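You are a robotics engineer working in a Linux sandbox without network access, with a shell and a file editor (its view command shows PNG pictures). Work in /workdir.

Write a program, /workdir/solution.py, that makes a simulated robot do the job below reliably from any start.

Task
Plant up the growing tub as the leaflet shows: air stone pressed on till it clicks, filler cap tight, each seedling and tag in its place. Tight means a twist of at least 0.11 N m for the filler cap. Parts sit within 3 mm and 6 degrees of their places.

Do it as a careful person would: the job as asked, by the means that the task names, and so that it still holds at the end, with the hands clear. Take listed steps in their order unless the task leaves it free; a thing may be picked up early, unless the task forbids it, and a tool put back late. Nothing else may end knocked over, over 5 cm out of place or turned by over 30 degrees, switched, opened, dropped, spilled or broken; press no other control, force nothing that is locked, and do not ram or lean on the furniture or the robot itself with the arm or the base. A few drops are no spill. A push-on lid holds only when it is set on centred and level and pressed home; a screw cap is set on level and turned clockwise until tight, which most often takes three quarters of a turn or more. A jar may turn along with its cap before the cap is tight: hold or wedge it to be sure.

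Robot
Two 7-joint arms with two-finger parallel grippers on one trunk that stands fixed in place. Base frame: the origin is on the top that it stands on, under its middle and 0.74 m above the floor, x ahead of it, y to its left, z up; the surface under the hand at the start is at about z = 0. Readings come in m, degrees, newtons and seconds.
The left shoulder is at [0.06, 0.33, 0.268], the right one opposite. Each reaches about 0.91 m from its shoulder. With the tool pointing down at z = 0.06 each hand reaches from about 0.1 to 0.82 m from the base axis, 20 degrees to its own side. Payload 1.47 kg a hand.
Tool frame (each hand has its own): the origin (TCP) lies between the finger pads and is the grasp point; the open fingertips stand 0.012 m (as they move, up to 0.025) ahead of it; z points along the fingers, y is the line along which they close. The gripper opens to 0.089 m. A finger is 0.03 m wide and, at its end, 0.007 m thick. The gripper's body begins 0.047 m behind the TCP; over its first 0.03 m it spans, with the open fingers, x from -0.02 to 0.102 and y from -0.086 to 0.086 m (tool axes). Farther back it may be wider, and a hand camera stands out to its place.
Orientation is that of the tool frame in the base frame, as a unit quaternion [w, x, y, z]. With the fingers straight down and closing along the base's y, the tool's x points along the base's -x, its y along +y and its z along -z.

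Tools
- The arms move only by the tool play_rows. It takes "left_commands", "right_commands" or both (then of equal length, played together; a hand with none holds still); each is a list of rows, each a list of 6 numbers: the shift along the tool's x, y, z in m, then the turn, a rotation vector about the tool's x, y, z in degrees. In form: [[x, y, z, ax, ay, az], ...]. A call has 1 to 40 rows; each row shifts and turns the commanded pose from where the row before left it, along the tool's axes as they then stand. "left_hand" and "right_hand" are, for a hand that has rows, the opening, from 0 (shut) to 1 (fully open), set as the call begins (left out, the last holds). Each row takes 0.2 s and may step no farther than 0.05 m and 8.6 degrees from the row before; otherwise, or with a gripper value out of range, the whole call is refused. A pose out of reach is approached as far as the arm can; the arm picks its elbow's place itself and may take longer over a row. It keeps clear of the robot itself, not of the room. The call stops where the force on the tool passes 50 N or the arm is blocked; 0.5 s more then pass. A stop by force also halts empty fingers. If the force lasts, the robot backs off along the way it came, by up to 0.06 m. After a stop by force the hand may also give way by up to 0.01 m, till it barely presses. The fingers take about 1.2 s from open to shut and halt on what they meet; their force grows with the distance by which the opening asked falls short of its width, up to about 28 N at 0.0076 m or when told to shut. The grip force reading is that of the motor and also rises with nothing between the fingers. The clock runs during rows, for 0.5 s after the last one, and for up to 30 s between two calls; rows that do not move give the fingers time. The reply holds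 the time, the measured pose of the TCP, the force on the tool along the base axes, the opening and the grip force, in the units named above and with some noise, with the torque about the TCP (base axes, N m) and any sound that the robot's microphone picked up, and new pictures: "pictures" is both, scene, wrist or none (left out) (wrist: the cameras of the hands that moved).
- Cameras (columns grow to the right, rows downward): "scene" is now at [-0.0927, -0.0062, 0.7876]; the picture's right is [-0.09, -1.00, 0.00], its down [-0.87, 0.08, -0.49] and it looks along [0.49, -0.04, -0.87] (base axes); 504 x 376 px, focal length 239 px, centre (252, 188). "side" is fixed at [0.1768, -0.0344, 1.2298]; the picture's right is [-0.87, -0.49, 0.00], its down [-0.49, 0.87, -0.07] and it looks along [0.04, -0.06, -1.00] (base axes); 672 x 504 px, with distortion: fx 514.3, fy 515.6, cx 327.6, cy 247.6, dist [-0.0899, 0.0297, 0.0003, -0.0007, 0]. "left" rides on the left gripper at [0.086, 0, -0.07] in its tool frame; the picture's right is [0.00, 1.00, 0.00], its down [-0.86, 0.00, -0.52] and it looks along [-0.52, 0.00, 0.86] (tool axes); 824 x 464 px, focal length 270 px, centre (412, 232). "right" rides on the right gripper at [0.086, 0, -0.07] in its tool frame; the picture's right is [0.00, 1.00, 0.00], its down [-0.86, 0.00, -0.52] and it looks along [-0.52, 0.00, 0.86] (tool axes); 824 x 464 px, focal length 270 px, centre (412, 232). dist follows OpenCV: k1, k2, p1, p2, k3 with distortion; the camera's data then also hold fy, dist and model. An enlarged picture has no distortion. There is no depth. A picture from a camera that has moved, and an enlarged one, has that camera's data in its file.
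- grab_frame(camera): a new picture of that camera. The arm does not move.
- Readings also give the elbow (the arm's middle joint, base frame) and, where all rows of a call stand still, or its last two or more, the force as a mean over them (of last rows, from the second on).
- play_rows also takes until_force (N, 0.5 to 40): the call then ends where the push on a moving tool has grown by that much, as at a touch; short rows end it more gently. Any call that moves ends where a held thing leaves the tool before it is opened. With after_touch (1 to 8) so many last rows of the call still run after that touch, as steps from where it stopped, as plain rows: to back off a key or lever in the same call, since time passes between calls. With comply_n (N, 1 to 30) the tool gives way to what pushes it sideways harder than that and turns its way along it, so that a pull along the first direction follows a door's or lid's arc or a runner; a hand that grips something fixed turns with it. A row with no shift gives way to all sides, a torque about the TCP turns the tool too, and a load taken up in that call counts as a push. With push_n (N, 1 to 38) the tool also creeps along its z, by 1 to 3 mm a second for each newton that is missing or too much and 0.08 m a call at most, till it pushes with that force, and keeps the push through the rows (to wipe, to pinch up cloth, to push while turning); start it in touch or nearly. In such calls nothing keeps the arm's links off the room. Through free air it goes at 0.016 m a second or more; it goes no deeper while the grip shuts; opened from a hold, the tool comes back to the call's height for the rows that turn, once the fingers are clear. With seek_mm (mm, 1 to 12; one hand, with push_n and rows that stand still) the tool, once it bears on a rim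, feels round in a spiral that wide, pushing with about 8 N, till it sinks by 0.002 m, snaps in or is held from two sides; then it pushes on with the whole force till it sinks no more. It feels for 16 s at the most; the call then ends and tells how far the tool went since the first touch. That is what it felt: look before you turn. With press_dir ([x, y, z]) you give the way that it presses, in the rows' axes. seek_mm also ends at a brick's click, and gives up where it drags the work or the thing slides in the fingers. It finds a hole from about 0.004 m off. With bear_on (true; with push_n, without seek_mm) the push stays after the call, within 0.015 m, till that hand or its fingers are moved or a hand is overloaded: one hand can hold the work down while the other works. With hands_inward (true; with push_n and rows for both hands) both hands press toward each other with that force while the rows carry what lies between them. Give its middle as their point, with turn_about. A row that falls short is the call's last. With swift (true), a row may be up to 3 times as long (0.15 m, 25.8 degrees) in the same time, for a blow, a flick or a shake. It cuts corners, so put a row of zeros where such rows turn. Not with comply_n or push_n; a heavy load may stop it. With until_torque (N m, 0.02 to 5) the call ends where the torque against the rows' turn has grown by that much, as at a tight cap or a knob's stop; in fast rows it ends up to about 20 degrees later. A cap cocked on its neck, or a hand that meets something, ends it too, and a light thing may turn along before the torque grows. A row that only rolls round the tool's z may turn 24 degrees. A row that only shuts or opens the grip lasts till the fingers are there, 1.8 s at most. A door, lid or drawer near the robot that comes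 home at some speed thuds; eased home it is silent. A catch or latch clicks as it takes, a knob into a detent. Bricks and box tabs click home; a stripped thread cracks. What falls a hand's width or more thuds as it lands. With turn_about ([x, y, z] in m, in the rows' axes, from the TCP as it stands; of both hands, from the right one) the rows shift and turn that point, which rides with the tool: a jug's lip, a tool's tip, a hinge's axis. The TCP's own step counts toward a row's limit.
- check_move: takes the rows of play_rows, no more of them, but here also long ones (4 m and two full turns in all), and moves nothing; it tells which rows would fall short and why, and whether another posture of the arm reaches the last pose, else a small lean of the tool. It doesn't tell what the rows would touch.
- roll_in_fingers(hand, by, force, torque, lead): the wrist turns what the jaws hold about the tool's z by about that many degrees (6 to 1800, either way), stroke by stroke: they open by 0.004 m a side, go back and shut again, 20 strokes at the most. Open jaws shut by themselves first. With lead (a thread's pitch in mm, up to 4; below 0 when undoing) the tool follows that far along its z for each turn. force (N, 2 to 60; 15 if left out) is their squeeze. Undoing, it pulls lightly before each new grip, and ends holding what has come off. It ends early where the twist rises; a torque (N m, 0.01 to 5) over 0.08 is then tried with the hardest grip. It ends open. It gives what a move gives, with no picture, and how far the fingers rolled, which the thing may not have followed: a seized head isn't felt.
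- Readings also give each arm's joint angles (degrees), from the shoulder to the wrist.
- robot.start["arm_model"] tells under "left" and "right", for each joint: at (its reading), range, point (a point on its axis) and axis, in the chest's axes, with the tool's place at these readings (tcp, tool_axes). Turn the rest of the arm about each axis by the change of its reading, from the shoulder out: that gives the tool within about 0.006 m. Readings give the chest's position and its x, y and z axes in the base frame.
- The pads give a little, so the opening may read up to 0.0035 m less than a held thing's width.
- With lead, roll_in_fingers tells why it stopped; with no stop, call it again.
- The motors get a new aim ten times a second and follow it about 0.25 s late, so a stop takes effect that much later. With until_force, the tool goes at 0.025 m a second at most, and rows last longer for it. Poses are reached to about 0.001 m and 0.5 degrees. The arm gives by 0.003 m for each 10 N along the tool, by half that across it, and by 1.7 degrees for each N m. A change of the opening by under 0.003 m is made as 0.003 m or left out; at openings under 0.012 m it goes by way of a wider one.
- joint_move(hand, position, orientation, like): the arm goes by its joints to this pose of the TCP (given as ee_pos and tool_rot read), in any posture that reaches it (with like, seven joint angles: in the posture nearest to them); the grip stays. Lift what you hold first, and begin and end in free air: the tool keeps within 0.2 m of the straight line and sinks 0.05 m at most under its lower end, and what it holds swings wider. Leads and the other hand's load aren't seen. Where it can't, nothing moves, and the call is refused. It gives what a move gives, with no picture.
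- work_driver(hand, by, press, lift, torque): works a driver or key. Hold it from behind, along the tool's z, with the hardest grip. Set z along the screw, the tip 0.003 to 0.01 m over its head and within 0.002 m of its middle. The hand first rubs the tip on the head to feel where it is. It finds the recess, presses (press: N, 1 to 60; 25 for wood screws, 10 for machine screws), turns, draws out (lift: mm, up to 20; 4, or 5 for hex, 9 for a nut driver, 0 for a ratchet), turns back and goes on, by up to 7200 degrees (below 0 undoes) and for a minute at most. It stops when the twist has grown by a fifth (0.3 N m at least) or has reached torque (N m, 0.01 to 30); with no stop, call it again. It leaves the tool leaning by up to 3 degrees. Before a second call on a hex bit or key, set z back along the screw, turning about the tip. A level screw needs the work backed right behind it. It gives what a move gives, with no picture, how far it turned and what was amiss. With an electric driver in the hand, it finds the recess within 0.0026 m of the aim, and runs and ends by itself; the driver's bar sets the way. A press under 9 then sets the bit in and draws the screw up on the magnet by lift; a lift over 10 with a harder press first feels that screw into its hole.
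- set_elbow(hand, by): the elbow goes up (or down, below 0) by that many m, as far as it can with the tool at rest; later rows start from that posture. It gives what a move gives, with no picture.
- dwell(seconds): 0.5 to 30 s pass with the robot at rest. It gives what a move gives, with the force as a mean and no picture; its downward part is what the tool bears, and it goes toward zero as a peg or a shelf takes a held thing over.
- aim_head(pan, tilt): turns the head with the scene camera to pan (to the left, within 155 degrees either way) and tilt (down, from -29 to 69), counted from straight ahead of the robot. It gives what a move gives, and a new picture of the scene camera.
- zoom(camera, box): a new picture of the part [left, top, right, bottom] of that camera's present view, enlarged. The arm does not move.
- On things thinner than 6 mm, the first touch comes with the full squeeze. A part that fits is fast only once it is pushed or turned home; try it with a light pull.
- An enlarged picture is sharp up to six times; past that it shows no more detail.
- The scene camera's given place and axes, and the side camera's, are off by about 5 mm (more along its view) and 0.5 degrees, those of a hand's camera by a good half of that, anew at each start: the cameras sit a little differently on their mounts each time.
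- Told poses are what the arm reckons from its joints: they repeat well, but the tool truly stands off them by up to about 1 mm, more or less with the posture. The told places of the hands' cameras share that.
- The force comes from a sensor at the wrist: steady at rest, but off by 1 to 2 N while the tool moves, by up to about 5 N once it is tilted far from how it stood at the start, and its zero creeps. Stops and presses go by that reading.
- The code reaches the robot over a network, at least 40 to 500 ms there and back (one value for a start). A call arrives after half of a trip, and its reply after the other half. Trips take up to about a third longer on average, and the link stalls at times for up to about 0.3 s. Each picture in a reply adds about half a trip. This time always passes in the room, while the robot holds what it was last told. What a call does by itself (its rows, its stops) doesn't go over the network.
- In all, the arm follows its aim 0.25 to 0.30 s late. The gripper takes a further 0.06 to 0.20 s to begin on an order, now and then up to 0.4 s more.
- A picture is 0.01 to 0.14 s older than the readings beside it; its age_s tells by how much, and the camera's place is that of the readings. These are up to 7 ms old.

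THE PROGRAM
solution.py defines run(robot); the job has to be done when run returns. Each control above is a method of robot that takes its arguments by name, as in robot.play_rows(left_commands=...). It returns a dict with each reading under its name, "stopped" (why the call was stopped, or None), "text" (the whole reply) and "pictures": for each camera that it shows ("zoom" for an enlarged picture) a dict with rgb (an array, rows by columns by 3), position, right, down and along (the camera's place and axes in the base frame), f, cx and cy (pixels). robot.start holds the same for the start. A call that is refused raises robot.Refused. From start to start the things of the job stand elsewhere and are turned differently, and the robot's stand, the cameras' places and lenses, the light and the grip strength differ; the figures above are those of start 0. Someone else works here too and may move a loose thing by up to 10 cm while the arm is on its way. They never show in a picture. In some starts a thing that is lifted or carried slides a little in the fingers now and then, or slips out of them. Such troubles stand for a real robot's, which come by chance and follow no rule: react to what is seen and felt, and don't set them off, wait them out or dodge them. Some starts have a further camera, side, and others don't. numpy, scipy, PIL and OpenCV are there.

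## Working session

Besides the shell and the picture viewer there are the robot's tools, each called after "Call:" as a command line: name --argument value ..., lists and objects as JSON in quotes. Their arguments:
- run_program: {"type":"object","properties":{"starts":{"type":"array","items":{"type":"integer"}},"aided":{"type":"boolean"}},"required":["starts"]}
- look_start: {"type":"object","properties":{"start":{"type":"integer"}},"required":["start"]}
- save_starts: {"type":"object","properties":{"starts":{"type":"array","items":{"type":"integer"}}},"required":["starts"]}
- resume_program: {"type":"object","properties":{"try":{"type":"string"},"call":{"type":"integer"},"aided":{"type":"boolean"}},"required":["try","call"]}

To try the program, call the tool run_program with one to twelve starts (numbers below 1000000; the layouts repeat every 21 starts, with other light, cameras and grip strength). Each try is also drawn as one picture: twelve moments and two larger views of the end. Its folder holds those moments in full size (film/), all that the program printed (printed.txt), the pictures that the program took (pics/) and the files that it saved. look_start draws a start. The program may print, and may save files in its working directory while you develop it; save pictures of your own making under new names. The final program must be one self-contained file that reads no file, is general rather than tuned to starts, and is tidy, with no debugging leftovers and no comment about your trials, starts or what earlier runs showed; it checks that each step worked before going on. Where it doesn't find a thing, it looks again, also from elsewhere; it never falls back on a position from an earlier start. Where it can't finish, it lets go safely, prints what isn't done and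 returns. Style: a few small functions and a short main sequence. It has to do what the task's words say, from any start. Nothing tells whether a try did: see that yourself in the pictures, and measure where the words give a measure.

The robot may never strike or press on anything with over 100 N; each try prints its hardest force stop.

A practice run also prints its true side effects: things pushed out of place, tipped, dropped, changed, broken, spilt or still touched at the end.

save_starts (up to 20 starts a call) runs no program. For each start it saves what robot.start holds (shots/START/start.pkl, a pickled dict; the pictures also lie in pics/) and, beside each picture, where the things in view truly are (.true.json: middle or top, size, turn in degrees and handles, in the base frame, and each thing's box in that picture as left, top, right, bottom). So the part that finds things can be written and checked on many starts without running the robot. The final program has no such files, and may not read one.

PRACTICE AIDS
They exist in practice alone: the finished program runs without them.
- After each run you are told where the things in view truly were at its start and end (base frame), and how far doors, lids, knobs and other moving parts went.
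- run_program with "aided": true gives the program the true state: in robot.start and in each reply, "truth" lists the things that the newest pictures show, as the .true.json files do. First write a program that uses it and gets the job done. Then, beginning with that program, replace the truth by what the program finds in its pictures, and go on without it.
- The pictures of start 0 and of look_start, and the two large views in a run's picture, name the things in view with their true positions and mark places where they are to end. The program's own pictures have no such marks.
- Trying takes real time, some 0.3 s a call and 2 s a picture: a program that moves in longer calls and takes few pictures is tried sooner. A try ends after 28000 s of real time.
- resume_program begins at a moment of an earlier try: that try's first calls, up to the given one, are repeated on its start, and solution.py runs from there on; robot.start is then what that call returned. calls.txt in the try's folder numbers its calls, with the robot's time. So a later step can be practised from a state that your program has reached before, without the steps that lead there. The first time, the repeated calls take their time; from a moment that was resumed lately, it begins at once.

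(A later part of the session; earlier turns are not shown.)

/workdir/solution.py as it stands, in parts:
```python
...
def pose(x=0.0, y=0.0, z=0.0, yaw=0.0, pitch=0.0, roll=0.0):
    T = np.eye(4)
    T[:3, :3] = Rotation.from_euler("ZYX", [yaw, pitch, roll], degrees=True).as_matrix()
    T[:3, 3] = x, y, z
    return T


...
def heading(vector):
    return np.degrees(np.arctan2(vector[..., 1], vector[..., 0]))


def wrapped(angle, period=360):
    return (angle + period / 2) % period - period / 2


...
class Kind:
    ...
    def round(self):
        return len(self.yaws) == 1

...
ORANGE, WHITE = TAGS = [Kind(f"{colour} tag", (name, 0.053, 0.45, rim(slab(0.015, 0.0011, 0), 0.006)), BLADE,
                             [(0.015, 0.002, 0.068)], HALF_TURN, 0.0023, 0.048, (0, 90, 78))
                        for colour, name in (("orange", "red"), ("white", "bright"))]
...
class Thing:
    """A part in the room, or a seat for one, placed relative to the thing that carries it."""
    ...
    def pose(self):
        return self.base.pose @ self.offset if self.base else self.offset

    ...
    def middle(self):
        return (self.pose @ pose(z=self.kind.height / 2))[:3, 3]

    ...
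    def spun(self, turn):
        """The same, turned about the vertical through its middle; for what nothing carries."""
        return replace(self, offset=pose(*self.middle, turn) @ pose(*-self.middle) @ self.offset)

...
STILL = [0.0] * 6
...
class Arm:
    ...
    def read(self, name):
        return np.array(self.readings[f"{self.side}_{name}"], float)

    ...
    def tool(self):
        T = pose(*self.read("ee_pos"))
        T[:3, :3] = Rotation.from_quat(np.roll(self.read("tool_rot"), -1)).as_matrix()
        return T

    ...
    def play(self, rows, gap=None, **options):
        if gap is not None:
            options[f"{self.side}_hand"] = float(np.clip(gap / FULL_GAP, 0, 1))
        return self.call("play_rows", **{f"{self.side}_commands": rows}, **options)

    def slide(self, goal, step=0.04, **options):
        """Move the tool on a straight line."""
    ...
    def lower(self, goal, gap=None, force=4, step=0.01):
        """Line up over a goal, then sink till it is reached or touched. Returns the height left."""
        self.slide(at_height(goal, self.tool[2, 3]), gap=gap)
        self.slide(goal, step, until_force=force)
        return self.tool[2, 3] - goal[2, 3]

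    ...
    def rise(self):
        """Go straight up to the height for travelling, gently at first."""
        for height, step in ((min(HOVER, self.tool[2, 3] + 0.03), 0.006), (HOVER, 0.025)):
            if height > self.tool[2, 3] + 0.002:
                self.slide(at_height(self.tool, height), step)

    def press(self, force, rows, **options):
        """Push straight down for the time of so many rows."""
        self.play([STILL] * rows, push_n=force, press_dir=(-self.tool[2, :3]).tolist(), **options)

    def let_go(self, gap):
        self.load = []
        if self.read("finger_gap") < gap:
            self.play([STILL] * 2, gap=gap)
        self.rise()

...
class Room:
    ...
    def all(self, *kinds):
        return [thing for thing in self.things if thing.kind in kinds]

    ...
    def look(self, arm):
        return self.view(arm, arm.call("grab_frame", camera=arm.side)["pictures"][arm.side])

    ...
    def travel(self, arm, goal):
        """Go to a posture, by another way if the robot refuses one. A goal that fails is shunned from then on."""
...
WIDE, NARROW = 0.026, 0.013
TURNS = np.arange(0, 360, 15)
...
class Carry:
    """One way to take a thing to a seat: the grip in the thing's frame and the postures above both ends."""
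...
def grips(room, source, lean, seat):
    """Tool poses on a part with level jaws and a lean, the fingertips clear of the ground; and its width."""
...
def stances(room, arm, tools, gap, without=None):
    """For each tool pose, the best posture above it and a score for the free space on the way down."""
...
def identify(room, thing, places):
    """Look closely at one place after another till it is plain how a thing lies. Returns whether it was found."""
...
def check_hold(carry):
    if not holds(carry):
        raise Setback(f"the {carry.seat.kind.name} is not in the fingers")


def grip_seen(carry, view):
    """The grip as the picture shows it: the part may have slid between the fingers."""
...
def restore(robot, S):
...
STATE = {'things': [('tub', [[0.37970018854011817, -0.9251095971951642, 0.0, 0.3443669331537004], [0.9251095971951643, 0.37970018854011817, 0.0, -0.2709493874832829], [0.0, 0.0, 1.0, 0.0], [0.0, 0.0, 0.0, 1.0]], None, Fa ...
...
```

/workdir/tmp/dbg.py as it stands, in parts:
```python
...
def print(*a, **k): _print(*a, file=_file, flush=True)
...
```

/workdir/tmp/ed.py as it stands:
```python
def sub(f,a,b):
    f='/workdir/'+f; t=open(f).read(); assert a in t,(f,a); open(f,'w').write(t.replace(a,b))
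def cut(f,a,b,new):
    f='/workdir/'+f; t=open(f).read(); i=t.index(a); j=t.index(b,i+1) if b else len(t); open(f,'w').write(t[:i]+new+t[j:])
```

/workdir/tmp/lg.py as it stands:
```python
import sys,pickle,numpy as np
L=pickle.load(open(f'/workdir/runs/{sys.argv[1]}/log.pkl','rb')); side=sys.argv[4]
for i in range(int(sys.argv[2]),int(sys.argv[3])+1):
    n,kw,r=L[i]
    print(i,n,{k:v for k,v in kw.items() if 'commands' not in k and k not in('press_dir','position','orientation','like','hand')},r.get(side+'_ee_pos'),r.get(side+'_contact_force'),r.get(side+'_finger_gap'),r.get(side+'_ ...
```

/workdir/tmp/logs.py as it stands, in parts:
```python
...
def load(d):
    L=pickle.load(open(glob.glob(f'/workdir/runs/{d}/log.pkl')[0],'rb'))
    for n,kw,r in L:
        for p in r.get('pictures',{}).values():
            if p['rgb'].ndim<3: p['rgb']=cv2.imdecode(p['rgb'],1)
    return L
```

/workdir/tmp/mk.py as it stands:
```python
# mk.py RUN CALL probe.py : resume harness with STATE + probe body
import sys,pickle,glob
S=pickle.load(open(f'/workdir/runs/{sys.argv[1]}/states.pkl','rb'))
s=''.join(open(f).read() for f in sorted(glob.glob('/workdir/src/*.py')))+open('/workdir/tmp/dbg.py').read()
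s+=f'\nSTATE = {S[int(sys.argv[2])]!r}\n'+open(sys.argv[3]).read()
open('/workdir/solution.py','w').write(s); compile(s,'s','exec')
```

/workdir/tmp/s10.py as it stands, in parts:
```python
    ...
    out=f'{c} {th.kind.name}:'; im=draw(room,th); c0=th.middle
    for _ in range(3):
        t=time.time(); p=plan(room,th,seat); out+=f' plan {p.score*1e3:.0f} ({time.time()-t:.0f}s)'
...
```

```bash
cd /workdir; cat runs/031_start1/notes.txt | cut -c1-200;  python3 tmp/lg.py 031_start1 1 11 right
```

```text
[4] locate orange tag d=[0.1 1.5 0. ] -0.0/90.0 ERR=[0.  0.5 0.1] tilt 90 yaw 0.0 [0.8817]
[7] locate orange tag d=[-0.1  0.1  0. ] 0.0/90.0 ERR=[-0.   0.6  0.1] tilt 90 yaw 0.1 [0.8817 0.8817]
     [11] t=378.6 play_rows the held thing left the tool; the commanded p []
Traceback (most recent call last):
  File "solution.py", line 1458, in run
    try: _run(REC)
         ~~~~^^^^^
  File "solution.py", line 1504, in _run
    take(room, tag, carry); print('TOOK', lean, arm.read('finger_gap'))
    ~~~~^^^^^^^^^^^^^^^^^^
  File "solution.py", line 1218, in take
    arm.press(4, 8, gap=0)
    ~~~~~~~~~^^^^^^^^^^^^^
  File "solution.py", line 434, in press
    self.play([STILL] * rows, push_n=force, press_dir=(-self.tool[2, :3]).tolist(), **options)
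    ~~~~~~~~~^^^^^^^^^^^^^^^^^^^^^^^^^^^^^^^^^^^^^^^^^^^^^^^^^^^^^^^^^^^^^^^^^^^^^^^^^^^^^^^^^
  File "solution.py", line 402, in play
    return self.call("play_rows", **{f"{self.side}_commands": rows}, **options)
           ~~~~~~~~~^^^^^^^^^^^^^^^^^^^^^^^^^^^^^^^^^^^^^^^^^^^^^^^^^^^^^^^^^^^
  File "solution.py", line 396, in call
    raise Setback(f"something slipped out of the {self.side} hand")
<run_path>.Setback: something slipped out of the left hand

1 joint_move {} [0.304, -0.6209, 0.4294] [0.6, 0.3, -0.4] 0.0603 0.1 None [-49, -33, -1, 120, -1, 72, 1]
2 play_rows {'left_hand': 0.630118634892734} [0.304, -0.6209, 0.4294] [0.7, 0.7, -0.2] 0.0603 0.0 None 
3 play_rows {'until_force': 4} [0.304, -0.6209, 0.4294] [0.7, 0.4, -0.5] 0.0603 0.0 None 
4 grab_frame {'camera': 'left'} None None None None None 
5 play_rows {'left_hand': 0.630118634892734} [0.304, -0.6209, 0.4294] [0.5, 0.5, -0.5] 0.0603 0.0 None 
6 play_rows {'until_force': 4} [0.304, -0.6209, 0.4294] [0.6, 0.5, -0.5] 0.0603 0.0 None 
7 grab_frame {'camera': 'left'} None None None None None 
8 play_rows {'left_hand': 0.48405121916239685} [0.304, -0.6209, 0.4294] [0.4, 0.4, -0.3] 0.0603 0.0 None 
9 play_rows {'until_force': 4} [0.304, -0.6209, 0.4294] [1.1, 0.7, -0.7] 0.0603 0.0 None 
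10 play_rows {'push_n': 4} [0.304, -0.6209, 0.4295] [0.9, 0.5, -0.8] 0.0603 0.2 None 
11 play_rows {'push_n': 4, 'left_hand': 0.0} [0.304, -0.6209, 0.4294] [0.9, 0.4, -0.3] 0.0603 0.1 stopped in row 2 (left hand): the held t 
```

```bash
cd /workdir; python3 tmp/lg.py 031_start1 7 11 left; cat runs/031_start1/calls.txt | tail -5; python3 - <<'EOF'
import pickle
L=pickle.load(open('/workdir/runs/031_start1/log.pkl','rb'))
print(L[10][2]['text']); print(L[11][2]['text'])
EOF
```

```text
7 grab_frame {'camera': 'left'} None None None None None 
8 play_rows {'left_hand': 0.48405121916239685} [0.223, -0.0699, 0.0743] [0.0, -0.8, 0.8] 0.0429 0.2 None 
9 play_rows {'until_force': 4} [0.2224, -0.069, 0.0279] [0.0, -0.5, 0.6] 0.0429 0.0 None 
10 play_rows {'push_n': 4} [0.2223, -0.0691, 0.024] [-0.3, 0.7, 3.7] 0.0429 0.5 None 
11 play_rows {'push_n': 4, 'left_hand': 0.0} [0.2216, -0.0696, 0.0268] [-0.2, -0.5, 0.5] 0.0 23.3 stopped in row 2 (left hand): the held t 
161 368.2 s grab_frame
162 369.9 s play_rows
163 372.9 s play_rows
164 376.6 s play_rows
165 378.6 s play_rows
t: 376.6
left_ee_pos: [0.2223, -0.0691, 0.024]
left_tool_rot: [-0.001, 0.714, -0.7, -0.001]
left_contact_force: [-0.3, 0.7, 3.7]
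left_mean force: [-0.35, 0.45, 3.31]
left_ft_torque: [0.07, 0.0, -0.01]
left_finger_gap: 0.0429
left_grip_force: 0.5
left_joint angles: [67.1, 15.0, 0.7, 137.1, -0.5, 28.0, -20.6]
left_elbow: [0.1092, 0.213, 0.5369]
right_ee_pos: [0.304, -0.6209, 0.4295]
right_tool_rot: [0.074, 0.892, -0.417, 0.158]
right_contact_force: [0.9, 0.5, -0.8]
right_mean force: [0.72, 0.43, -0.47]
right_ft_torque: [-0.1, 0.13, -0.03]
right_finger_gap: 0.0603
right_grip_force: 0.2
right_joint angles: [-48.8, -32.9, -0.8, 120.4, -0.6, 72.4, 0.6]
right_elbow: [-0.016, -0.2441, 0.5423]
left joints allow a turn about the tool's z of: [200.0, -230.0]
chest position: [0.0001, 0.0001, 0.2681]
chest axes: [[1.0, 0.0, 0.0], [0.0, 1.0, 0.0], [0.0, 0.0, 1.0]]
t: 378.6
left_ee_pos: [0.2216, -0.0696, 0.0268]
left_tool_rot: [0.001, 0.713, -0.702, 0.001]
left_contact_force: [-0.2, -0.5, 0.5]
left_mean force: [-1.3, 0.39, 8.08]
left_ft_torque: [0.06, -0.03, 0.0]
left_finger_gap: 0.0
left_grip_force: 23.3
left_joint angles: [66.9, 14.5, 1.0, 137.2, -0.4, 28.2, -20.9]
left_elbow: [0.1079, 0.2149, 0.5388]
right_ee_pos: [0.304, -0.6209, 0.4294]
right_tool_rot: [0.074, 0.892, -0.417, 0.158]
right_contact_force: [0.9, 0.4, -0.3]
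right_mean force: [0.68, 0.48, -0.46]
right_ft_torque: [-0.06, 0.15, -0.02]
right_finger_gap: 0.0603
right_grip_force: 0.1
right_joint angles: [-48.8, -32.9, -0.8, 120.4, -0.6, 72.4, 0.6]
right_elbow: [-0.016, -0.2441, 0.5423]
left joints allow a turn about the tool's z of: [200.0, -230.0]
chest position: [0.0001, 0.0001, 0.2681]
chest axes: [[1.0, 0.0, 0.0], [0.0, 1.0, 0.0], [0.0, 0.0, 1.0]]
stopped in row 2 (left hand): the held thing left the tool; the commanded pose is now the measured one
```

```bash
cd /workdir; cat runs/028_start1/notes.txt | cut -c1-260 | sed -n 5,40p; python3 tmp/lg.py 028_start1 155 200 right | grep -v grab | cut -c1-150; python3 tmp/lg.py 028_start1 155 200 left | grep -v grab | cut -c1-150 | tail -28; grep -n "flat" tmp/src027/h_steps.py
```

```text
[112] tube tub d=[0. 0. 0.] 0.0/0.0 ERR=[ 1.   0.1 -0.5] tilt 0 yaw -0.3 0.5 -0.02
[116] locate tag holder d=[ 2. -3.  0.] 0.1/0.0 [0.9798]
[119] locate tag holder d=[-0.1 -0.6  0. ] 0.0/0.0 [0.98   0.8519]
[154] identify orange tag d=[-234.7  706.9  -10.9] -89.2/90.0 ERR=[-0.1 -0.9  0.1] tilt 90 yaw 0.0 0.95 6 
READY 154
   tag moved [0.1 0.9 0. ] -0.0 90 [0.222, -0.05, 0.001]
TRY 0 4 0.053 plan z 0.0248 z 0.0272 0.0239 0.0251 f [ 0.3 -1.   3.9] [ 0.8 -0.9  4.3] gap 0.0299 0.0299 [([0.222, -0.05, 0.03], 90)]
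   tag moved [0. 0. 0.] 0.0 90 [0.222, -0.05, 0.001]
   tag moved [0. 0. 0.] 0.0 90 [0.222, -0.05, 0.001]
     [179] t=415.3 play_rows the held thing left the tool; the commanded p []
Traceback (most recent call last):
  File "solution.py", line 1363, in run
    try: _run(REC)
         ~~~~^^^^^
  File "solution.py", line 1421, in _run
    arm.play([STILL] * 8, gap=0, push_n=push, press_dir=(-arm.tool[2, :3]).tolist())
    ~~~~~~~~^^^^^^^^^^^^^^^^^^^^^^^^^^^^^^^^^^^^^^^^^^^^^^^^^^^^^^^^^^^^^^^^^^^^^^^^
  File "solution.py", line 387, in play
    return self.call("play_rows", **{f"{self.side}_commands": rows}, **options)
           ~~~~~~~~~^^^^^^^^^^^^^^^^^^^^^^^^^^^^^^^^^^^^^^^^^^^^^^^^^^^^^^^^^^^
  File "solution.py", line 381, in call
    raise Setback(f"something slipped out of the {self.side} hand")
<run_path>.Setback: something slipped out of the right hand

155 joint_move {} [0.304, -0.6211, 0.4295] [0.6, 0.4, -0.4] 0.0603 0.1 None [-49, -33, -1, 120, -1, 72, 1]
156 joint_move {} [0.2224, -0.0699, 0.2497] [1.0, 0.0, -0.1] 0.0603 0.0 None [57, -33, 1, 144, 0, 70, -34]
157 play_rows {'right_hand': 0.4831460674157303} [0.2227, -0.0699, 0.2499] [0.6, 0.0, 0.2] 0.0432 0.0 None 
158 play_rows {'until_force': 4} [0.2219, -0.07, 0.0753] [1.3, 0.2, 0.8] 0.0432 0.0 None 
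160 play_rows {} [0.2226, -0.0689, 0.0755] [0.8, -0.2, 0.1] 0.0432 0.0 None 
161 play_rows {'until_force': 4} [0.2226, -0.0688, 0.0272] [0.9, -0.1, 0.2] 0.0432 0.1 None 
162 play_rows {'push_n': 4} [0.2225, -0.0682, 0.0239] [0.3, -1.0, 3.9] 0.0437 0.5 None 
163 play_rows {'push_n': 4, 'right_hand': 0.0} [0.2222, -0.0684, 0.0251] [0.8, -0.9, 4.3] 0.0299 27.9 None 
164 play_rows {} [0.2219, -0.0684, 0.0539] [0.7, 0.2, 0.1] 0.0299 27.7 None 
166 play_rows {} [0.2218, -0.0684, 0.0538] [0.2, 0.1, 0.3] 0.0299 27.8 None 
167 play_rows {'until_force': 4} [0.222, -0.0687, 0.0274] [0.9, 0.3, 0.1] 0.0299 28.2 None 
168 play_rows {'right_hand': 0.5617977528089888} [0.222, -0.0687, 0.0274] [0.8, 0.2, 0.5] 0.0497 0.1 None 
169 play_rows {} [0.2219, -0.0687, 0.0573] [0.5, 0.6, 0.2] 0.0497 0.0 None 
170 play_rows {} [0.2213, -0.0697, 0.2506] [0.8, 0.1, 0.5] 0.0497 0.1 None 
172 joint_move {} [0.2226, -0.0688, 0.2503] [1.1, 0.3, 0.5] 0.0497 0.0 None [56, -33, 2, 143, 1, 70, -34]
173 play_rows {'right_hand': 0.4831460674157303} [0.2227, -0.0688, 0.2503] [0.8, 0.1, 0.4] 0.0424 0.1 None 
174 play_rows {'until_force': 4} [0.2215, -0.0696, 0.0737] [0.8, 0.3, 0.4] 0.0424 0.1 None 
176 play_rows {} [0.2231, -0.0687, 0.0739] [0.8, 0.1, 0.4] 0.0424 0.0 None 
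177 play_rows {'until_force': 4} [0.2218, -0.0693, 0.0267] [0.5, 0.0, 0.3] 0.0424 0.0 None 
178 play_rows {'push_n': 10} [0.2221, -0.0696, 0.0237] [-0.5, -4.3, 12.2] 0.0432 1.7 None 
179 play_rows {'push_n': 10, 'right_hand': 0.0} [0.2219, -0.0699, 0.027] [1.2, -0.3, 0.1] 0.0 22.0 stopped in row 4 (right hand): the held  
155 joint_move {} [0.304, 0.6214, 0.4302] [0.1, -0.3, 0.4] 0.0889 0.0 None [-49, -33, -1, 120, 0, 73, 0]
156 joint_move {} [0.3044, 0.6212, 0.43] [0.1, -0.4, 0.4] 0.0889 0.1 None [-49, -33, -1, 120, 0, 73, 0]
157 play_rows {'right_hand': 0.4831460674157303} [0.3044, 0.6211, 0.4301] [0.0, -0.2, 0.5] 0.0889 0.0 None 
158 play_rows {'until_force': 4} [0.3044, 0.6211, 0.4301] [0.0, -0.3, 0.5] 0.0889 0.0 None 
160 play_rows {} [0.3044, 0.6211, 0.4301] [0.0, -0.3, 0.6] 0.0889 0.0 None 
161 play_rows {'until_force': 4} [0.3044, 0.6211, 0.4301] [0.0, -0.3, 0.4] 0.0889 0.1 None 
162 play_rows {'push_n': 4} [0.3044, 0.6212, 0.4301] [0.1, -0.4, 0.5] 0.0889 0.0 None 
163 play_rows {'push_n': 4, 'right_hand': 0.0} [0.3044, 0.6211, 0.4301] [0.1, -0.4, 0.4] 0.0889 0.1 None 
164 play_rows {} [0.3044, 0.6211, 0.4301] [0.1, -0.4, 0.4] 0.0889 0.1 None 
166 play_rows {} [0.3044, 0.6211, 0.4301] [0.1, -0.4, 0.3] 0.0889 0.0 None 
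167 play_rows {'until_force': 4} [0.3044, 0.6211, 0.4301] [0.1, -0.5, 0.4] 0.0889 0.2 None 
168 play_rows {'right_hand': 0.5617977528089888} [0.3044, 0.6211, 0.4301] [0.1, -0.5, 0.3] 0.0889 0.1 None 
169 play_rows {} [0.3044, 0.6211, 0.4301] [0.2, -0.4, 0.4] 0.0889 0.1 None 
170 play_rows {} [0.3044, 0.6211, 0.4301] [0.1, -0.4, 0.3] 0.0889 0.1 None 
172 joint_move {} [0.3044, 0.6211, 0.4301] [0.1, -0.5, 0.3] 0.0889 0.1 None [-49, -33, -1, 120, 0, 73, 0]
173 play_rows {'right_hand': 0.4831460674157303} [0.3044, 0.6211, 0.4301] [0.0, -0.5, 0.3] 0.0889 0.1 None 
174 play_rows {'until_force': 4} [0.3044, 0.6211, 0.4301] [0.0, -0.5, 0.2] 0.0889 0.1 None 
176 play_rows {} [0.3044, 0.6211, 0.4301] [0.0, -0.5, 0.2] 0.0889 0.2 None 
177 play_rows {'until_force': 4} [0.3044, 0.6211, 0.4301] [-0.1, -0.6, 0.2] 0.0889 0.2 None 
178 play_rows {'push_n': 10} [0.3044, 0.6211, 0.4301] [-0.1, -0.6, 0.3] 0.0889 0.0 None 
179 play_rows {'push_n': 10, 'right_hand': 0.0} [0.3044, 0.6211, 0.4301] [0.0, -0.6, 0.2] 0.0889 0.1 stopped in row 4 (right hand): the held  Traceback (most recent call last):
  File "/workdir/tmp/lg.py", line 4, in <module>
    n,kw,r=L[i]
           ~^^^
IndexError: list index out of range
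Traceback (most recent call last):
  File "/workdir/tmp/lg.py", line 4, in <module>
    n,kw,r=L[i]
           ~^^^
IndexError: list index out of range
```

```bash
cd /workdir; cat > tmp/probe_flat2.py <<'EOF'

LIMIT = 260
def track(room, arm, tag):
    room.look(arm)
    X = [t for t in REC.truth if 'tag' in t['name'] and 'holder' not in t['name'] and t['tilt'] > 20]
    if not X: print('   unseen'); return
    t = X[0]
    turn = wrapped(t['yaw'] - heading(tag.pose[:3, 0]), 180)
    T = tag.spun(turn); T.offset[:2, 3] += (t['centre'] - T.middle)[:2]
    print('   tag moved', ((T.middle - tag.middle) * 1e3).round(1), round(turn, 1), t['tilt'], t['centre'])
    tag.offset = T.offset
def _run(robot):
    room = restore(robot, STATE); tag = [t for t in room.all(ORANGE) if not t.base][0]; seat = Thing(tag.kind, pose())
    for lean, push, down, side, swing in ((0, 4, 0, 0, 0), (0, 4, .001, 0, 0), (0, 8, .002, 0, 0), (24, 4, 0, 0, 0), (24, 4, .001, 1, 0), (0, 4, .001, 1, 1), (24, 4, .001, 1, 1), (-24, 4, .001, 0, 1)):
        holds_, width = grips(room, tag, lean, seat); arm = room.arms[side]
        if not len(holds_): print('no grip', lean); continue
        Q, sc = stances(room, arm, tag.pose @ holds_, 0.056, tag); G, q0 = holds_[sc.argmax()], Q[sc.argmax()]
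        if sc.max() < 0: print('no stance', lean); continue
        carry = Carry(0, arm, G, width, width + WIDE, q0, q0, seat)
        room.travel(arm, q0)
        arm.lower(pose(z=0.003) @ tag.pose @ G, width + 0.013)
        arm.press(push, 14); z1, f1 = arm.tool[2, 3], arm.read('contact_force')
        try:
            arm.slide(pose(z=-down) @ arm.tool); z2, f2 = arm.tool[2, 3], arm.read('contact_force')
            arm.play([STILL], gap=0); z3, f3, g3 = arm.tool[2, 3], arm.read('contact_force'), arm.read('finger_gap')
            print('TRY', lean, push, down, side, 'z', z1, z2, z3, 'f', f1[2], f2[2], f3[2], 'gap', g3)
            check_hold(carry)
            arm.rise(); grip_seen(carry, room.look(arm))
            if swing:
                tools = np.array([pose(*tag.middle[:2], 0.12, t) @ G for t in TURNS])
                Q, sc = stances(room, arm, tools, 0.04, tag); q = Q[(sc - 1e-5 * np.abs(Q - carry.first).max(1)).argmax()]
                print('  swing', carry.first.round(), q.round(), sc.max())
                for k in range(2):
                    room.travel(arm, q); print('  tilted', arm.read('finger_gap')); grip_seen(carry, room.look(arm))
                    room.travel(arm, carry.first); print('  back', arm.read('finger_gap'))
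                grip_seen(carry, room.look(arm))
            arm.lower(pose(z=0.002) @ tag.pose @ G); arm.let_go(0.05); track(room, arm, tag)
        except Setback as e:
            print('LOST', lean, push, down, e); high = arm.tool[2, 3] > 0.05; arm.let_go(0.05); room.travel(arm, q0); track(room, arm, tag)
            if high and not identify(room, tag, [pose(*tag.middle)]): return
EOF
python3 tmp/mk.py 028_start1 154 tmp/probe_flat2.py && wc -l solution.py
```

```text
1525 solution.py
```

Call:
resume_program --try "028_start1" --call 154 --aided true

```text
start 1: the program ran to its end; ended at 621 s after 100 calls; force stops 0; side effects: none; picture: runs/032_start1/film.png
truly, at the start (base frame, m): growing tub middle [0.336, -0.268, 0.043], turned 68.0 degrees; tub lid middle [0.471, 0.109, 0.02], turned -62.0 degrees; net pot middle [0.359, -0.498, 0.018], turned -101.0 degrees; green basil seedling middle [0.293, -0.707, 0.039], turned -35.0 degrees; control tag middle [0.455, -0.674, 0.046], turned -90.0 degrees; net pot middle [0.098, -0.44, 0.018], turned 131.0 degrees; green basil seedling middle [0.185, -0.608, 0.039], turned -156.0 degrees; experiment tag middle [0.455, -0.578, 0.046], turned -90.0 degrees; net pot middle [0.323, -0.622, 0.018], turned 157.0 degrees; purple basil seedling middle [0.103, -0.713, 0.039], turned -120.0 degrees; control tag middle [0.455, -0.626, 0.046], turned -90.0 degrees; net pot middle [0.206, -0.792, 0.018], turned 145.0 degrees; purple basil seedling middle [0.624, -0.613, 0.039], turned -85.0 degrees; experiment tag middle [0.455, -0.722, 0.046], turned -90.0 degrees; air stone middle [0.271, 0.11, 0.015], turned -100.0 degrees; filler cap middle [0.095, 0.033, 0.009], turned 100.0 degrees
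truly, at the end (base frame, m): growing tub middle [0.336, -0.268, 0.043], turned 68.0 degrees; tub lid middle [0.568, 0.098, 0.02], turned -62.0 degrees; net pot middle [0.359, -0.498, 0.018], turned -101.0 degrees; green basil seedling middle [0.293, -0.707, 0.039], turned -35.0 degrees; control tag middle [0.455, -0.674, 0.046], turned -90.0 degrees; net pot middle [0.098, -0.44, 0.018], turned 131.0 degrees; green basil seedling middle [0.185, -0.608, 0.039], turned -156.0 degrees; experiment tag middle [0.455, -0.578, 0.046], turned -90.0 degrees; net pot middle [0.323, -0.622, 0.018], turned 157.0 degrees; purple basil seedling middle [0.103, -0.713, 0.039], turned -120.0 degrees; control tag middle [0.455, -0.626, 0.046], turned -90.0 degrees; net pot middle [0.206, -0.792, 0.018], turned 145.0 degrees; purple basil seedling middle [0.624, -0.613, 0.039], turned -85.0 degrees; experiment tag middle [0.461, -0.051, 0.001], turned -153.0 degrees; air stone middle [0.271, 0.11, 0.015], turned -100.0 degrees; filler cap middle [0.095, 0.033, 0.009], turned 100.0 degrees
calls 101 t 621.0 real 213
```

```bash
cd /workdir; cat runs/032_start1/notes.txt | cut -c1-200; python3 tmp/lg.py 032_start1 70 90 right | cut -c1-190
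```

```text
TRY 0 4 0 0 z 0.0238 0.0238 0.0264 f 3.5 3.3 9.9 gap 0.0
LOST 0 4 0 the orange tag is not in the fingers
   tag moved [13.1  0.9  0. ] -0.0 90 [0.235, -0.05, 0.001]
TRY 0 4 0.001 0 z 0.0238 0.0238 0.0252 f 3.4 5.9 7.9 gap 0.0299
[20] in hand orange tag d=[-0.3  3.7 -1.6] 0.3/91.1 ERR=[-0.6  1.8 -1.4] tilt 90 yaw -0.4 [0.9059]
     [22] t=420.4 play_rows the held thing left the tool; the commanded p []
LOST 0 4 0.001 something slipped out of the left hand
   tag moved [15.  2.  0.] -3.0 90 [0.25, -0.048, 0.001]
TRY 0 8 0.002 0 z 0.0236 0.023 0.0251 f 8.5 10.8 15.8 gap 0.0299
[36] in hand orange tag d=[-0.   3.2 -1.5] 0.3/90.4 ERR=[-0.2  1.7 -1.1] tilt 90 yaw -0.1 [0.8706]
     [38] t=461.2 play_rows the held thing left the tool; the commanded p ['heard: thud']
LOST 0 8 0.002 something slipped out of the left hand
   tag moved [97. -1.  0.] -3.0 90 [0.347, -0.049, 0.001]
[65] identify orange tag d=[-0.  -0.2  0. ] 0.0/90.0 ERR=[ 0.4 -0.3  0.1] tilt 90 yaw 0.7 0.96 6 
no stance 24
no stance 24
TRY 0 4 0.001 1 z 0.024 0.0239 0.0252 f 3.7 6.0 8.6 gap 0.0299
[74] in hand orange tag d=[-0.1 -1.5 -1.7] -0.2/90.5 ERR=[ 0.4 -1.4 -1.5] tilt 90 yaw -0.5 [0.8421]
  swing [ 42. -17.   0. 130.  -0.  66. -43.] [ 59.  53.  13.  65. -47. 148. -31.] 0.011686370266385424
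     [75] t=561.8 joint_move the held thing left the tool; the commanded p ['heard: thud']
LOST 0 4 0.001 something slipped out of the right hand
   tag moved [113.6  -1.7   0. ] 31.3 90 [0.461, -0.051, 0.001]
[100] identify orange tag d=[1.  0.2 0. ] 0.0/90.0 ERR=[1.2 0.3 0.1] tilt 90 yaw 0.4 0.93 6 
no stance 24
no stance -24
70 play_rows {} [0.3462, -0.0693, 0.0239] [-0.5, -1.3, 6.0] 0.0437 0.2 None 
71 play_rows {'right_hand': 0.0} [0.3465, -0.0687, 0.0252] [-0.6, -1.4, 8.6] 0.0299 27.4 None 
72 play_rows {} [0.3453, -0.0697, 0.0518] [0.7, 0.3, 0.7] 0.0299 28.2 None 
73 play_rows {} [0.345, -0.0698, 0.2502] [0.8, 0.2, 0.4] 0.0299 28.3 None 
74 grab_frame {'camera': 'right'} None None None None None 
75 joint_move {} [0.35, -0.068, 0.2303] [-1.9, -0.4, -5.4] 0.0 21.5 stopped (right hand): the held thing lef [49, 13, 9, 104, -25, 101, -31]
76 play_rows {'right_hand': 0.5617977528089888} [0.3535, -0.0699, 0.2338] [1.1, 0.3, 0.4] 0.0491 0.0 None 
77 play_rows {} [0.3537, -0.0697, 0.2503] [0.7, -0.1, 0.3] 0.0491 0.1 None 
78 joint_move {} [0.3459, -0.0692, 0.2495] [1.0, 0.0, 0.4] 0.0491 0.0 None [41, -17, 2, 130, 1, 66, -44]
79 grab_frame {'camera': 'right'} None None None None None 
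80 joint_move {} [0.4271, -0.0309, 0.2499] [1.5, 0.3, 0.1] 0.0491 0.0 None [43, 0, -4, 114, 0, 66, -111]
81 grab_frame {'camera': 'right'} None None None None None 
82 play_rows {'right_hand': 1.0} [0.4259, -0.0317, 0.2496] [0.9, 0.1, 0.0] 0.0889 0.1 None 
83 play_rows {'until_force': 4} [0.4253, -0.0304, 0.1002] [0.8, -0.1, 0.9] 0.0889 0.1 None 
84 grab_frame {'camera': 'right'} None None None None None 
85 play_rows {} [0.4255, -0.0309, 0.1304] [0.4, 0.2, 0.6] 0.0889 0.0 None 
86 play_rows {} [0.4263, -0.0308, 0.2499] [0.9, -0.1, 0.5] 0.0889 0.0 None 
87 joint_move {} [0.4954, -0.0312, 0.2504] [1.0, 0.2, 0.2] 0.0889 0.1 None [34, 10, 1, 100, 0, 69, 4]
88 grab_frame {'camera': 'right'} None None None None None 
89 play_rows {'right_hand': 1.0} [0.4954, -0.0312, 0.2503] [0.8, 0.1, 0.8] 0.0889 0.0 None 
90 play_rows {'until_force': 4} [0.4961, -0.0304, 0.1] [1.0, -0.1, 0.6] 0.0889 0.1 None 
```

```bash
cd /workdir; python3 - <<'EOF'
import pickle
L=pickle.load(open('/workdir/runs/032_start1/log.pkl','rb'))
for i in list(range(15,23))+list(range(31,39))+list(range(69,76)): print(i,L[i][0],L[i][2].get('t'),L[i][2].get('left_ee_pos'),L[i][2].get('left_finger_gap'),L[i][2].get('left_grip_force'))
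EOF
cat > tmp/probe_flat2.py <<'EOF'

LIMIT = 260
def track(room, arm, tag):
    room.look(arm)
    X = [t for t in REC.truth if 'tag' in t['name'] and 'holder' not in t['name'] and t['tilt'] > 20]
    if not X: print('   unseen'); return
    t = X[0]
    turn = wrapped(t['yaw'] - heading(tag.pose[:3, 0]), 180)
    T = tag.spun(turn); T.offset[:2, 3] += (t['centre'] - T.middle)[:2]
    print('   tag moved', ((T.middle - tag.middle) * 1e3).round(1), round(turn, 1), t['tilt'], t['centre'])
    tag.offset = T.offset
def _run(robot):
    room = restore(robot, STATE); tag = [t for t in room.all(ORANGE) if not t.base][0]; seat = Thing(tag.kind, pose())
    for lean, ask in ((0, .0294), (0, .0290), (0, .028), (0, 0), (24, 0), (24, .029)):
        holds_, width = grips(room, tag, lean, seat)
        if not len(holds_): print('no grip', lean); continue
        arm, Q, sc = max(((a, *stances(room, a, tag.pose @ holds_, 0.056, tag)) for a in room.arms), key=lambda o: o[2].max()); G, q0 = holds_[sc.argmax()], Q[sc.argmax()]
        if sc.max() < 0: print('no stance', lean); continue
        carry = Carry(0, arm, G, width, width + WIDE, q0, q0, seat)
        room.travel(arm, q0)
        arm.lower(pose(z=0.003) @ tag.pose @ G, width + 0.008)
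        arm.press(4, 14); z1, f1 = arm.tool[2, 3], arm.read('contact_force')
        try:
            arm.slide(pose(z=-0.001) @ arm.tool); z2, f2 = arm.tool[2, 3], arm.read('contact_force')
            arm.play([STILL], gap=ask); z3, f3, g3 = arm.tool[2, 3], arm.read('contact_force'), arm.read('finger_gap'); t0 = arm.readings['t']
            print('TRY', lean, ask, arm.side, 'z', z1, z2, z3, 'f', f1[2], f2[2], f3[2], 'gap', g3, arm.read('grip_force'))
            check_hold(carry)
            arm.slide(pose(z=0.02) @ arm.tool, 0.004)
            for k in range(6):
                arm.play([STILL] * 25); print('    t', round(arm.readings['t'] - t0, 1), arm.read('finger_gap'), arm.read('grip_force'))
                check_hold(carry)
            room.look(arm); print('    ', [(t['centre'], t['tilt']) for t in REC.truth if 'tag' in t['name'] and t['tilt'] > 20])
            arm.lower(pose(z=0.002) @ tag.pose @ G)
        except Setback as e:
            print('LOST', round(arm.readings['t'] - t0, 1), e)
        arm.let_go(0.05); track(room, arm, tag)
EOF
python3 tmp/mk.py 028_start1 154 tmp/probe_flat2.py && wc -l solution.py
```

```text
15 play_rows 400.8 [0.2354, -0.0704, 0.0238] 0.0432 0.0
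16 play_rows 402.2 [0.2355, -0.0704, 0.0238] 0.0432 0.6
17 play_rows 404.2 [0.2354, -0.0715, 0.0252] 0.0299 28.0
18 play_rows 406.3 [0.2355, -0.0704, 0.0522] 0.0299 27.8
19 play_rows 409.1 [0.2359, -0.0699, 0.2495] 0.0299 27.8
20 grab_frame None None None None
21 play_rows 411.3 [0.2356, -0.0708, 0.2491] 0.0299 28.0
22 play_rows 420.4 [0.2342, -0.0696, 0.0412] 0.0 15.7
31 play_rows 445.8 [0.2498, -0.0685, 0.0236] 0.0437 1.0
32 play_rows 447.6 [0.2511, -0.069, 0.023] 0.0445 1.6
33 play_rows 449.2 [0.2489, -0.0698, 0.0251] 0.0299 28.0
34 play_rows 451.4 [0.2493, -0.0681, 0.0492] 0.0299 27.7
35 play_rows 454.3 [0.2501, -0.0674, 0.2496] 0.0299 27.4
36 grab_frame None None None None
37 play_rows 456.5 [0.2498, -0.0682, 0.2491] 0.0299 28.5
38 play_rows 461.2 [0.2492, -0.0674, 0.1497] 0.0 21.1
69 play_rows 550.4 [0.3037, 0.6211, 0.4301] 0.0491 0.0
70 play_rows 551.8 [0.3037, 0.6211, 0.4301] 0.0491 0.0
71 play_rows 553.9 [0.3037, 0.6211, 0.4301] 0.0491 0.0
72 play_rows 556.0 [0.3037, 0.6211, 0.4301] 0.0491 0.1
73 play_rows 558.8 [0.3037, 0.6211, 0.4301] 0.0491 0.1
74 grab_frame None None None None
75 joint_move 561.8 [0.3034, 0.6218, 0.43] 0.0491 0.1
1521 solution.py
```

Call:
resume_program --try "028_start1" --call 154 --aided true

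```text
start 1: the program ran to its end; ended at 657 s after 94 calls; force stops 0; side effects: none; picture: runs/033_start1/film.png
truly, at the start (base frame, m): growing tub middle [0.336, -0.268, 0.043], turned 68.0 degrees; tub lid middle [0.471, 0.109, 0.02], turned -62.0 degrees; net pot middle [0.359, -0.498, 0.018], turned -101.0 degrees; green basil seedling middle [0.293, -0.707, 0.039], turned -35.0 degrees; control tag middle [0.455, -0.674, 0.046], turned -90.0 degrees; net pot middle [0.098, -0.44, 0.018], turned 131.0 degrees; green basil seedling middle [0.185, -0.608, 0.039], turned -156.0 degrees; experiment tag middle [0.455, -0.578, 0.046], turned -90.0 degrees; net pot middle [0.323, -0.622, 0.018], turned 157.0 degrees; purple basil seedling middle [0.103, -0.713, 0.039], turned -120.0 degrees; control tag middle [0.455, -0.626, 0.046], turned -90.0 degrees; net pot middle [0.206, -0.792, 0.018], turned 145.0 degrees; purple basil seedling middle [0.624, -0.613, 0.039], turned -85.0 degrees; experiment tag middle [0.455, -0.722, 0.046], turned -90.0 degrees; air stone middle [0.271, 0.11, 0.015], turned -100.0 degrees; filler cap middle [0.095, 0.033, 0.009], turned 100.0 degrees
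truly, at the end (base frame, m): growing tub middle [0.336, -0.268, 0.043], turned 68.0 degrees; tub lid middle [0.568, 0.098, 0.02], turned -62.0 degrees; net pot middle [0.359, -0.498, 0.018], turned -101.0 degrees; green basil seedling middle [0.293, -0.707, 0.039], turned -35.0 degrees; control tag middle [0.455, -0.674, 0.046], turned -90.0 degrees; net pot middle [0.098, -0.44, 0.018], turned 131.0 degrees; green basil seedling middle [0.185, -0.608, 0.039], turned -156.0 degrees; experiment tag middle [0.455, -0.578, 0.046], turned -90.0 degrees; net pot middle [0.323, -0.622, 0.018], turned 157.0 degrees; purple basil seedling middle [0.103, -0.713, 0.039], turned -120.0 degrees; control tag middle [0.455, -0.626, 0.046], turned -90.0 degrees; net pot middle [0.206, -0.792, 0.018], turned 145.0 degrees; purple basil seedling middle [0.624, -0.613, 0.039], turned -85.0 degrees; experiment tag middle [0.217, -0.047, 0.001], turned 2.0 degrees; air stone middle [0.271, 0.11, 0.015], turned -100.0 degrees; filler cap middle [0.095, 0.033, 0.009], turned 100.0 degrees
calls 95 t None real 266
```

```bash
cd /workdir; cat runs/033_start1/notes.txt | cut -c1-200
```

```text
TRY 0 0.0294 left z 0.0246 0.0244 0.0249 f 4.1 5.7 6.2 gap 0.0299 4.9
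    t 8.1 0.0299 5.2
    t 14.0 0.0299 4.0
    t 20.0 0.0299 4.7
    t 26.1 0.0299 5.1
    t 32.0 0.0299 4.8
    t 38.0 0.0299 5.2
     [([0.22, -0.049, 0.019], 90)]
   tag moved [0.1 0.9 0. ] -0.0 90 [0.222, -0.05, 0.001]
TRY 0 0.029 left z 0.0243 0.0242 0.0242 f 5.9 8.2 6.2 gap 0.0387 0.1
LOST 0.0 the orange tag is not in the fingers
   tag moved [-2.  0.  0.] 0.0 90 [0.22, -0.05, 0.001]
TRY 0 0.028 left z 0.0243 0.0243 0.0251 f 3.8 6.2 7.2 gap 0.0299 18.1
     [38] t=477.1 play_rows the held thing left the tool; the commanded p []
LOST 6.3 something slipped out of the left hand
   tag moved [-2.  2.  0.] -1.0 90 [0.218, -0.048, 0.001]
TRY 0 0 left z 0.0246 0.0246 0.0251 f 4.0 6.2 7.6 gap 0.0299 27.8
    t 8.2 0.0299 27.8
    t 14.1 0.0299 27.9
    t 20.1 0.0299 28.2
    t 26.0 0.0299 27.4
    t 32.0 0.0299 27.8
    t 38.0 0.0299 28.0
     [([0.218, -0.047, 0.018], 90)]
   tag moved [0. 0. 0.] 0.0 90 [0.218, -0.048, 0.001]
TRY 24 0 right z 0.0285 0.0284 0.0291 f 4.2 5.0 7.7 gap 0.0299 27.7
    t 8.4 0.0299 27.7
    t 14.4 0.0299 27.9
    t 20.3 0.0299 27.7
    t 26.3 0.0299 28.2
    t 32.2 0.0299 28.1
    t 38.1 0.0299 27.5
     [([0.217, -0.047, 0.019], 90)]
   tag moved [-1.  0.  0.] 2.0 90 [0.217, -0.048, 0.001]
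TRY 24 0.029 right z 0.0286 0.0285 0.029 f 5.7 11.0 12.2 gap 0.0299 26.4
     [90] t=649.3 play_rows the held thing left the tool; the commanded p []
LOST 1.4 something slipped out of the right hand
   tag moved [0. 1. 0.] 0.0 90 [0.217, -0.047, 0.001]
```

```bash
cd /workdir; ls -d runs/*_start1; for d in runs/*_start1; do echo $d $(grep -c "in hand" $d/notes.txt $d/printed.txt 2>/dev/null) $(grep -h -c "left the" $d/notes.txt $d/printed.txt 2>/dev/null); done; cat tmp/slides.py | head -20; grep -h "SETBACK\|DROP" runs/02[0-5]*/notes.txt | sort | uniq -c | sort -rn | head -20
```

```text
runs/011_start1
runs/028_start1
runs/029_start1
runs/030_start1
runs/031_start1
runs/032_start1
runs/033_start1
runs/011_start1 runs/011_start1/printed.txt:0 0
runs/028_start1 runs/028_start1/notes.txt:0 runs/028_start1/printed.txt:0 1 0
runs/029_start1 runs/029_start1/notes.txt:0 runs/029_start1/printed.txt:0 1 0
runs/030_start1 runs/030_start1/notes.txt:4 runs/030_start1/printed.txt:0 1 0
runs/031_start1 runs/031_start1/notes.txt:0 runs/031_start1/printed.txt:0 1 0
runs/032_start1 runs/032_start1/notes.txt:3 runs/032_start1/printed.txt:0 3 0
runs/033_start1 runs/033_start1/notes.txt:0 runs/033_start1/printed.txt:0 2 0
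import sys,glob,pickle,numpy as np
from scipy.spatial.transform import Rotation
np.set_printoptions(precision=1,suppress=True,linewidth=160)
def tool(r,s):
    T=np.eye(4); T[:3,3]=r[s+'_ee_pos']; T[:3,:3]=Rotation.from_quat(np.roll(r[s+'_tool_rot'],-1)).as_matrix(); return T
for d in sorted(glob.glob('/workdir/runs/'+sys.argv[1]+'*')):
    L=pickle.load(open(d+'/log.pkl','rb')); held=None; n=0; out=[]
    for i,(name,kw,r) in enumerate(L):
        if 'left_ee_pos' not in r: continue
        for s in ('left','right'):
            if kw.get(s+'_hand')==0:
                T=tool(r,s); t=min(r['truth'],key=lambda t:np.linalg.norm(t['centre']-T[:3,3])); held=(s,t['name'],np.linalg.solve(T,np.r_[t['centre'],1])[:3],t['tilt'],r['t']); n+=1; last=held[2]; lt=t['tilt']
            elif held and held[0]==s and (kw.get(s+'_hand') or name=='roll_in_fingers'): held=None
        if held:
            T=tool(r,held[0]); X=[t for t in r['truth'] if t['name']==held[1]]
            if not X: continue
            t=min(X,key=lambda t:np.linalg.norm(t['centre']-T[:3,3])); p=np.linalg.solve(T,np.r_[t['centre'],1])[:3]
            if np.linalg.norm(p-last)>.0022 or abs(t['tilt']-lt)>3:
                out.append(f"   carry {n} [{i}] {name} {held[1]} dt={r['t']-held[4]:.1f} z={T[2,3]:.3f} d={(p-last)*1e3} tilt {t['tilt']} {t['centre'] if np.linalg.norm(p)>.08 else ''} {str(r['stopped'])[-60:-40] if r['stopped'] else ''}")
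                if np.linalg.norm(p)>.08: held=None
     35 SETBACK the net pot is not where it was
      8 SETBACK no arm can take the filler cap to its place
      7 SETBACK the right arm refused a move: it found no way there; nothing moved
      6 SETBACK the purple seedling does not go down into its place
      6 SETBACK the filler cap is not where it was
      5 SETBACK the right arm was stopped on its way
      5 SETBACK something slipped out of the right hand
      5 SETBACK something is in the way of the left hand
      5 SETBACK something is in the way above the filler cap
      4 SETBACK the white tag is not in the fingers
      3 SETBACK the orange tag is not where it was
      2 SETBACK the tub is not where it was
      2 SETBACK the air stone is not where it was
      2 SETBACK the air stone is not in the fingers
      2 SETBACK something slipped out of the left hand
      2 SETBACK something is in the way above the net pot
      1 SETBACK the white tag is not where it was
      1 SETBACK the purple seedling is not where it was
      1 SETBACK the orange tag is not in the fingers
      1 SETBACK the orange tag can't be set down
```

View /workdir/start0/pics/000_scene.png

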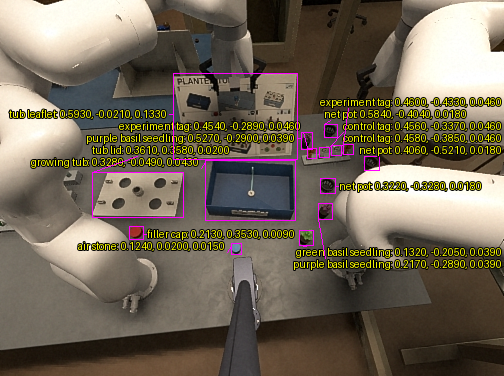

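```bash
cd /workdir; python3 - <<'EOF'
import sys; sys.path.insert(0,'tmp')
from ed import *
sub('tmp/probe_flat2.py',"((0, .0294), (0, .0290), (0, .028), (0, 0), (24, 0), (24, .029))","((0, .0294), (0, .0294), (0, 0), (24, 0), (24, .0294), (0, .0294), (36, 0), (0, 0))")
sub('tmp/probe_flat2.py',"arm.play([STILL], gap=ask)","arm.play([STILL] * 6, gap=ask)")
sub('tmp/probe_flat2.py',"""            for k in range(6):
                arm.play([STILL] * 25); print(""","""            for k in range(4):
                up = -arm.tool[2, :3] * -0.005
                arm.play(([[*map(float, up), 0, 0, 0]] * 10 + [[*map(float, -up), 0, 0, 0]] * 10) * 2); print(""")
EOF
python3 tmp/mk.py 028_start1 154 tmp/probe_flat2.py && wc -l solution.py
```

```text
1522 solution.py
```

Call:
resume_program --try "028_start1" --call 154 --aided true

```text
start 1: the program ran to its end; ended at 376 s after 6 calls; force stops 0; side effects: hy tag3 is still touched; picture: runs/034_start1/film.png
truly, at the start (base frame, m): growing tub middle [0.336, -0.268, 0.043], turned 68.0 degrees; tub lid middle [0.471, 0.109, 0.02], turned -62.0 degrees; net pot middle [0.359, -0.498, 0.018], turned -101.0 degrees; green basil seedling middle [0.293, -0.707, 0.039], turned -35.0 degrees; control tag middle [0.455, -0.674, 0.046], turned -90.0 degrees; net pot middle [0.098, -0.44, 0.018], turned 131.0 degrees; green basil seedling middle [0.185, -0.608, 0.039], turned -156.0 degrees; experiment tag middle [0.455, -0.578, 0.046], turned -90.0 degrees; net pot middle [0.323, -0.622, 0.018], turned 157.0 degrees; purple basil seedling middle [0.103, -0.713, 0.039], turned -120.0 degrees; control tag middle [0.455, -0.626, 0.046], turned -90.0 degrees; net pot middle [0.206, -0.792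, 0.018], turned 145.0 degrees; purple basil seedling middle [0.624, -0.613, 0.039], turned -85.0 degrees; experiment tag middle [0.455, -0.722, 0.046], turned -90.0 degrees; air stone middle [0.271, 0.11, 0.015], turned -100.0 degrees; filler cap middle [0.095, 0.033, 0.009], turned 100.0 degrees
truly, at the end (base frame, m): growing tub middle [0.336, -0.268, 0.043], turned 68.0 degrees; tub lid middle [0.568, 0.098, 0.02], turned -62.0 degrees; net pot middle [0.359, -0.498, 0.018], turned -101.0 degrees; green basil seedling middle [0.293, -0.707, 0.039], turned -35.0 degrees; control tag middle [0.455, -0.674, 0.046], turned -90.0 degrees; net pot middle [0.098, -0.44, 0.018], turned 131.0 degrees; green basil seedling middle [0.185, -0.608, 0.039], turned -156.0 degrees; experiment tag middle [0.455, -0.578, 0.046], turned -90.0 degrees; net pot middle [0.323, -0.622, 0.018], turned 157.0 degrees; purple basil seedling middle [0.103, -0.713, 0.039], turned -120.0 degrees; control tag middle [0.455, -0.626, 0.046], turned -90.0 degrees; net pot middle [0.206, -0.792, 0.018], turned 145.0 degrees; purple basil seedling middle [0.624, -0.613, 0.039], turned -85.0 degrees; experiment tag middle [0.221, -0.048, 0.001], turned 1.0 degrees; air stone middle [0.271, 0.11, 0.015], turned -100.0 degrees; filler cap middle [0.095, 0.033, 0.009], turned 100.0 degrees
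calls 7 t 375.5 real 15
```

```bash
cd /workdir; cat runs/034_start1/notes.txt | cut -c1-200; sed -n 25,36p tmp/probe_flat2.py
```

```text
     [6] t=375.5 play_rows the held thing left the tool; the commanded p []
Traceback (most recent call last):
  File "solution.py", line 1510, in _run
    arm.play([STILL] * 6, gap=ask); z3, f3, g3 = arm.tool[2, 3], arm.read('contact_force'), arm.read('finger_gap'); t0 = arm.readings['t']
    ~~~~~~~~^^^^^^^^^^^^^^^^^^^^^^
  File "solution.py", line 402, in play
    return self.call("play_rows", **{f"{self.side}_commands": rows}, **options)
           ~~~~~~~~~^^^^^^^^^^^^^^^^^^^^^^^^^^^^^^^^^^^^^^^^^^^^^^^^^^^^^^^^^^^
  File "solution.py", line 396, in call
    raise Setback(f"something slipped out of the {self.side} hand")
<run_path>.Setback: something slipped out of the left hand

During handling of the above exception, another exception occurred:

Traceback (most recent call last):
  File "solution.py", line 1458, in run
    try: _run(REC)
         ~~~~^^^^^
  File "solution.py", line 1521, in _run
    print('LOST', round(arm.readings['t'] - t0, 1), e)
                                            ^^
UnboundLocalError: cannot access local variable 't0' where it is not associated with a value

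            arm.play([STILL] * 6, gap=ask); z3, f3, g3 = arm.tool[2, 3], arm.read('contact_force'), arm.read('finger_gap'); t0 = arm.readings['t']
            print('TRY', lean, ask, arm.side, 'z', z1, z2, z3, 'f', f1[2], f2[2], f3[2], 'gap', g3, arm.read('grip_force'))
            check_hold(carry)
            arm.slide(pose(z=0.02) @ arm.tool, 0.004)
            for k in range(4):
                up = -arm.tool[2, :3] * -0.005
                arm.play(([[*map(float, up), 0, 0, 0]] * 10 + [[*map(float, -up), 0, 0, 0]] * 10) * 2); print('    t', round(arm.readings['t'] - t0, 1), arm.read('finger_gap'), arm.read('grip_force'))
                check_hold(carry)
            room.look(arm); print('    ', [(t['centre'], t['tilt']) for t in REC.truth if 'tag' in t['name'] and t['tilt'] > 20])
            arm.lower(pose(z=0.002) @ tag.pose @ G)
        except Setback as e:
            print('LOST', round(arm.readings['t'] - t0, 1), e)
```

```bash
cd /workdir; python3 - <<'EOF'
import sys; sys.path.insert(0,'tmp')
from ed import *
sub('tmp/probe_flat2.py',"((0, .0294), (0, .0294), (0, 0), (24, 0), (24, .0294), (0, .0294), (36, 0), (0, 0))","((24, 0), (0, 0), (36, 0), (12, 0), (24, 0), (0, 0), (-24, 0), (0, .0292), (24, .0292))")
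sub('tmp/probe_flat2.py',"        try:\n","        try:\n            t0 = arm.readings['t']\n")
sub('tmp/probe_flat2.py',"range(4)","range(3)")
EOF
python3 tmp/mk.py 028_start1 154 tmp/probe_flat2.py && wc -l solution.py
```

```text
1523 solution.py
```

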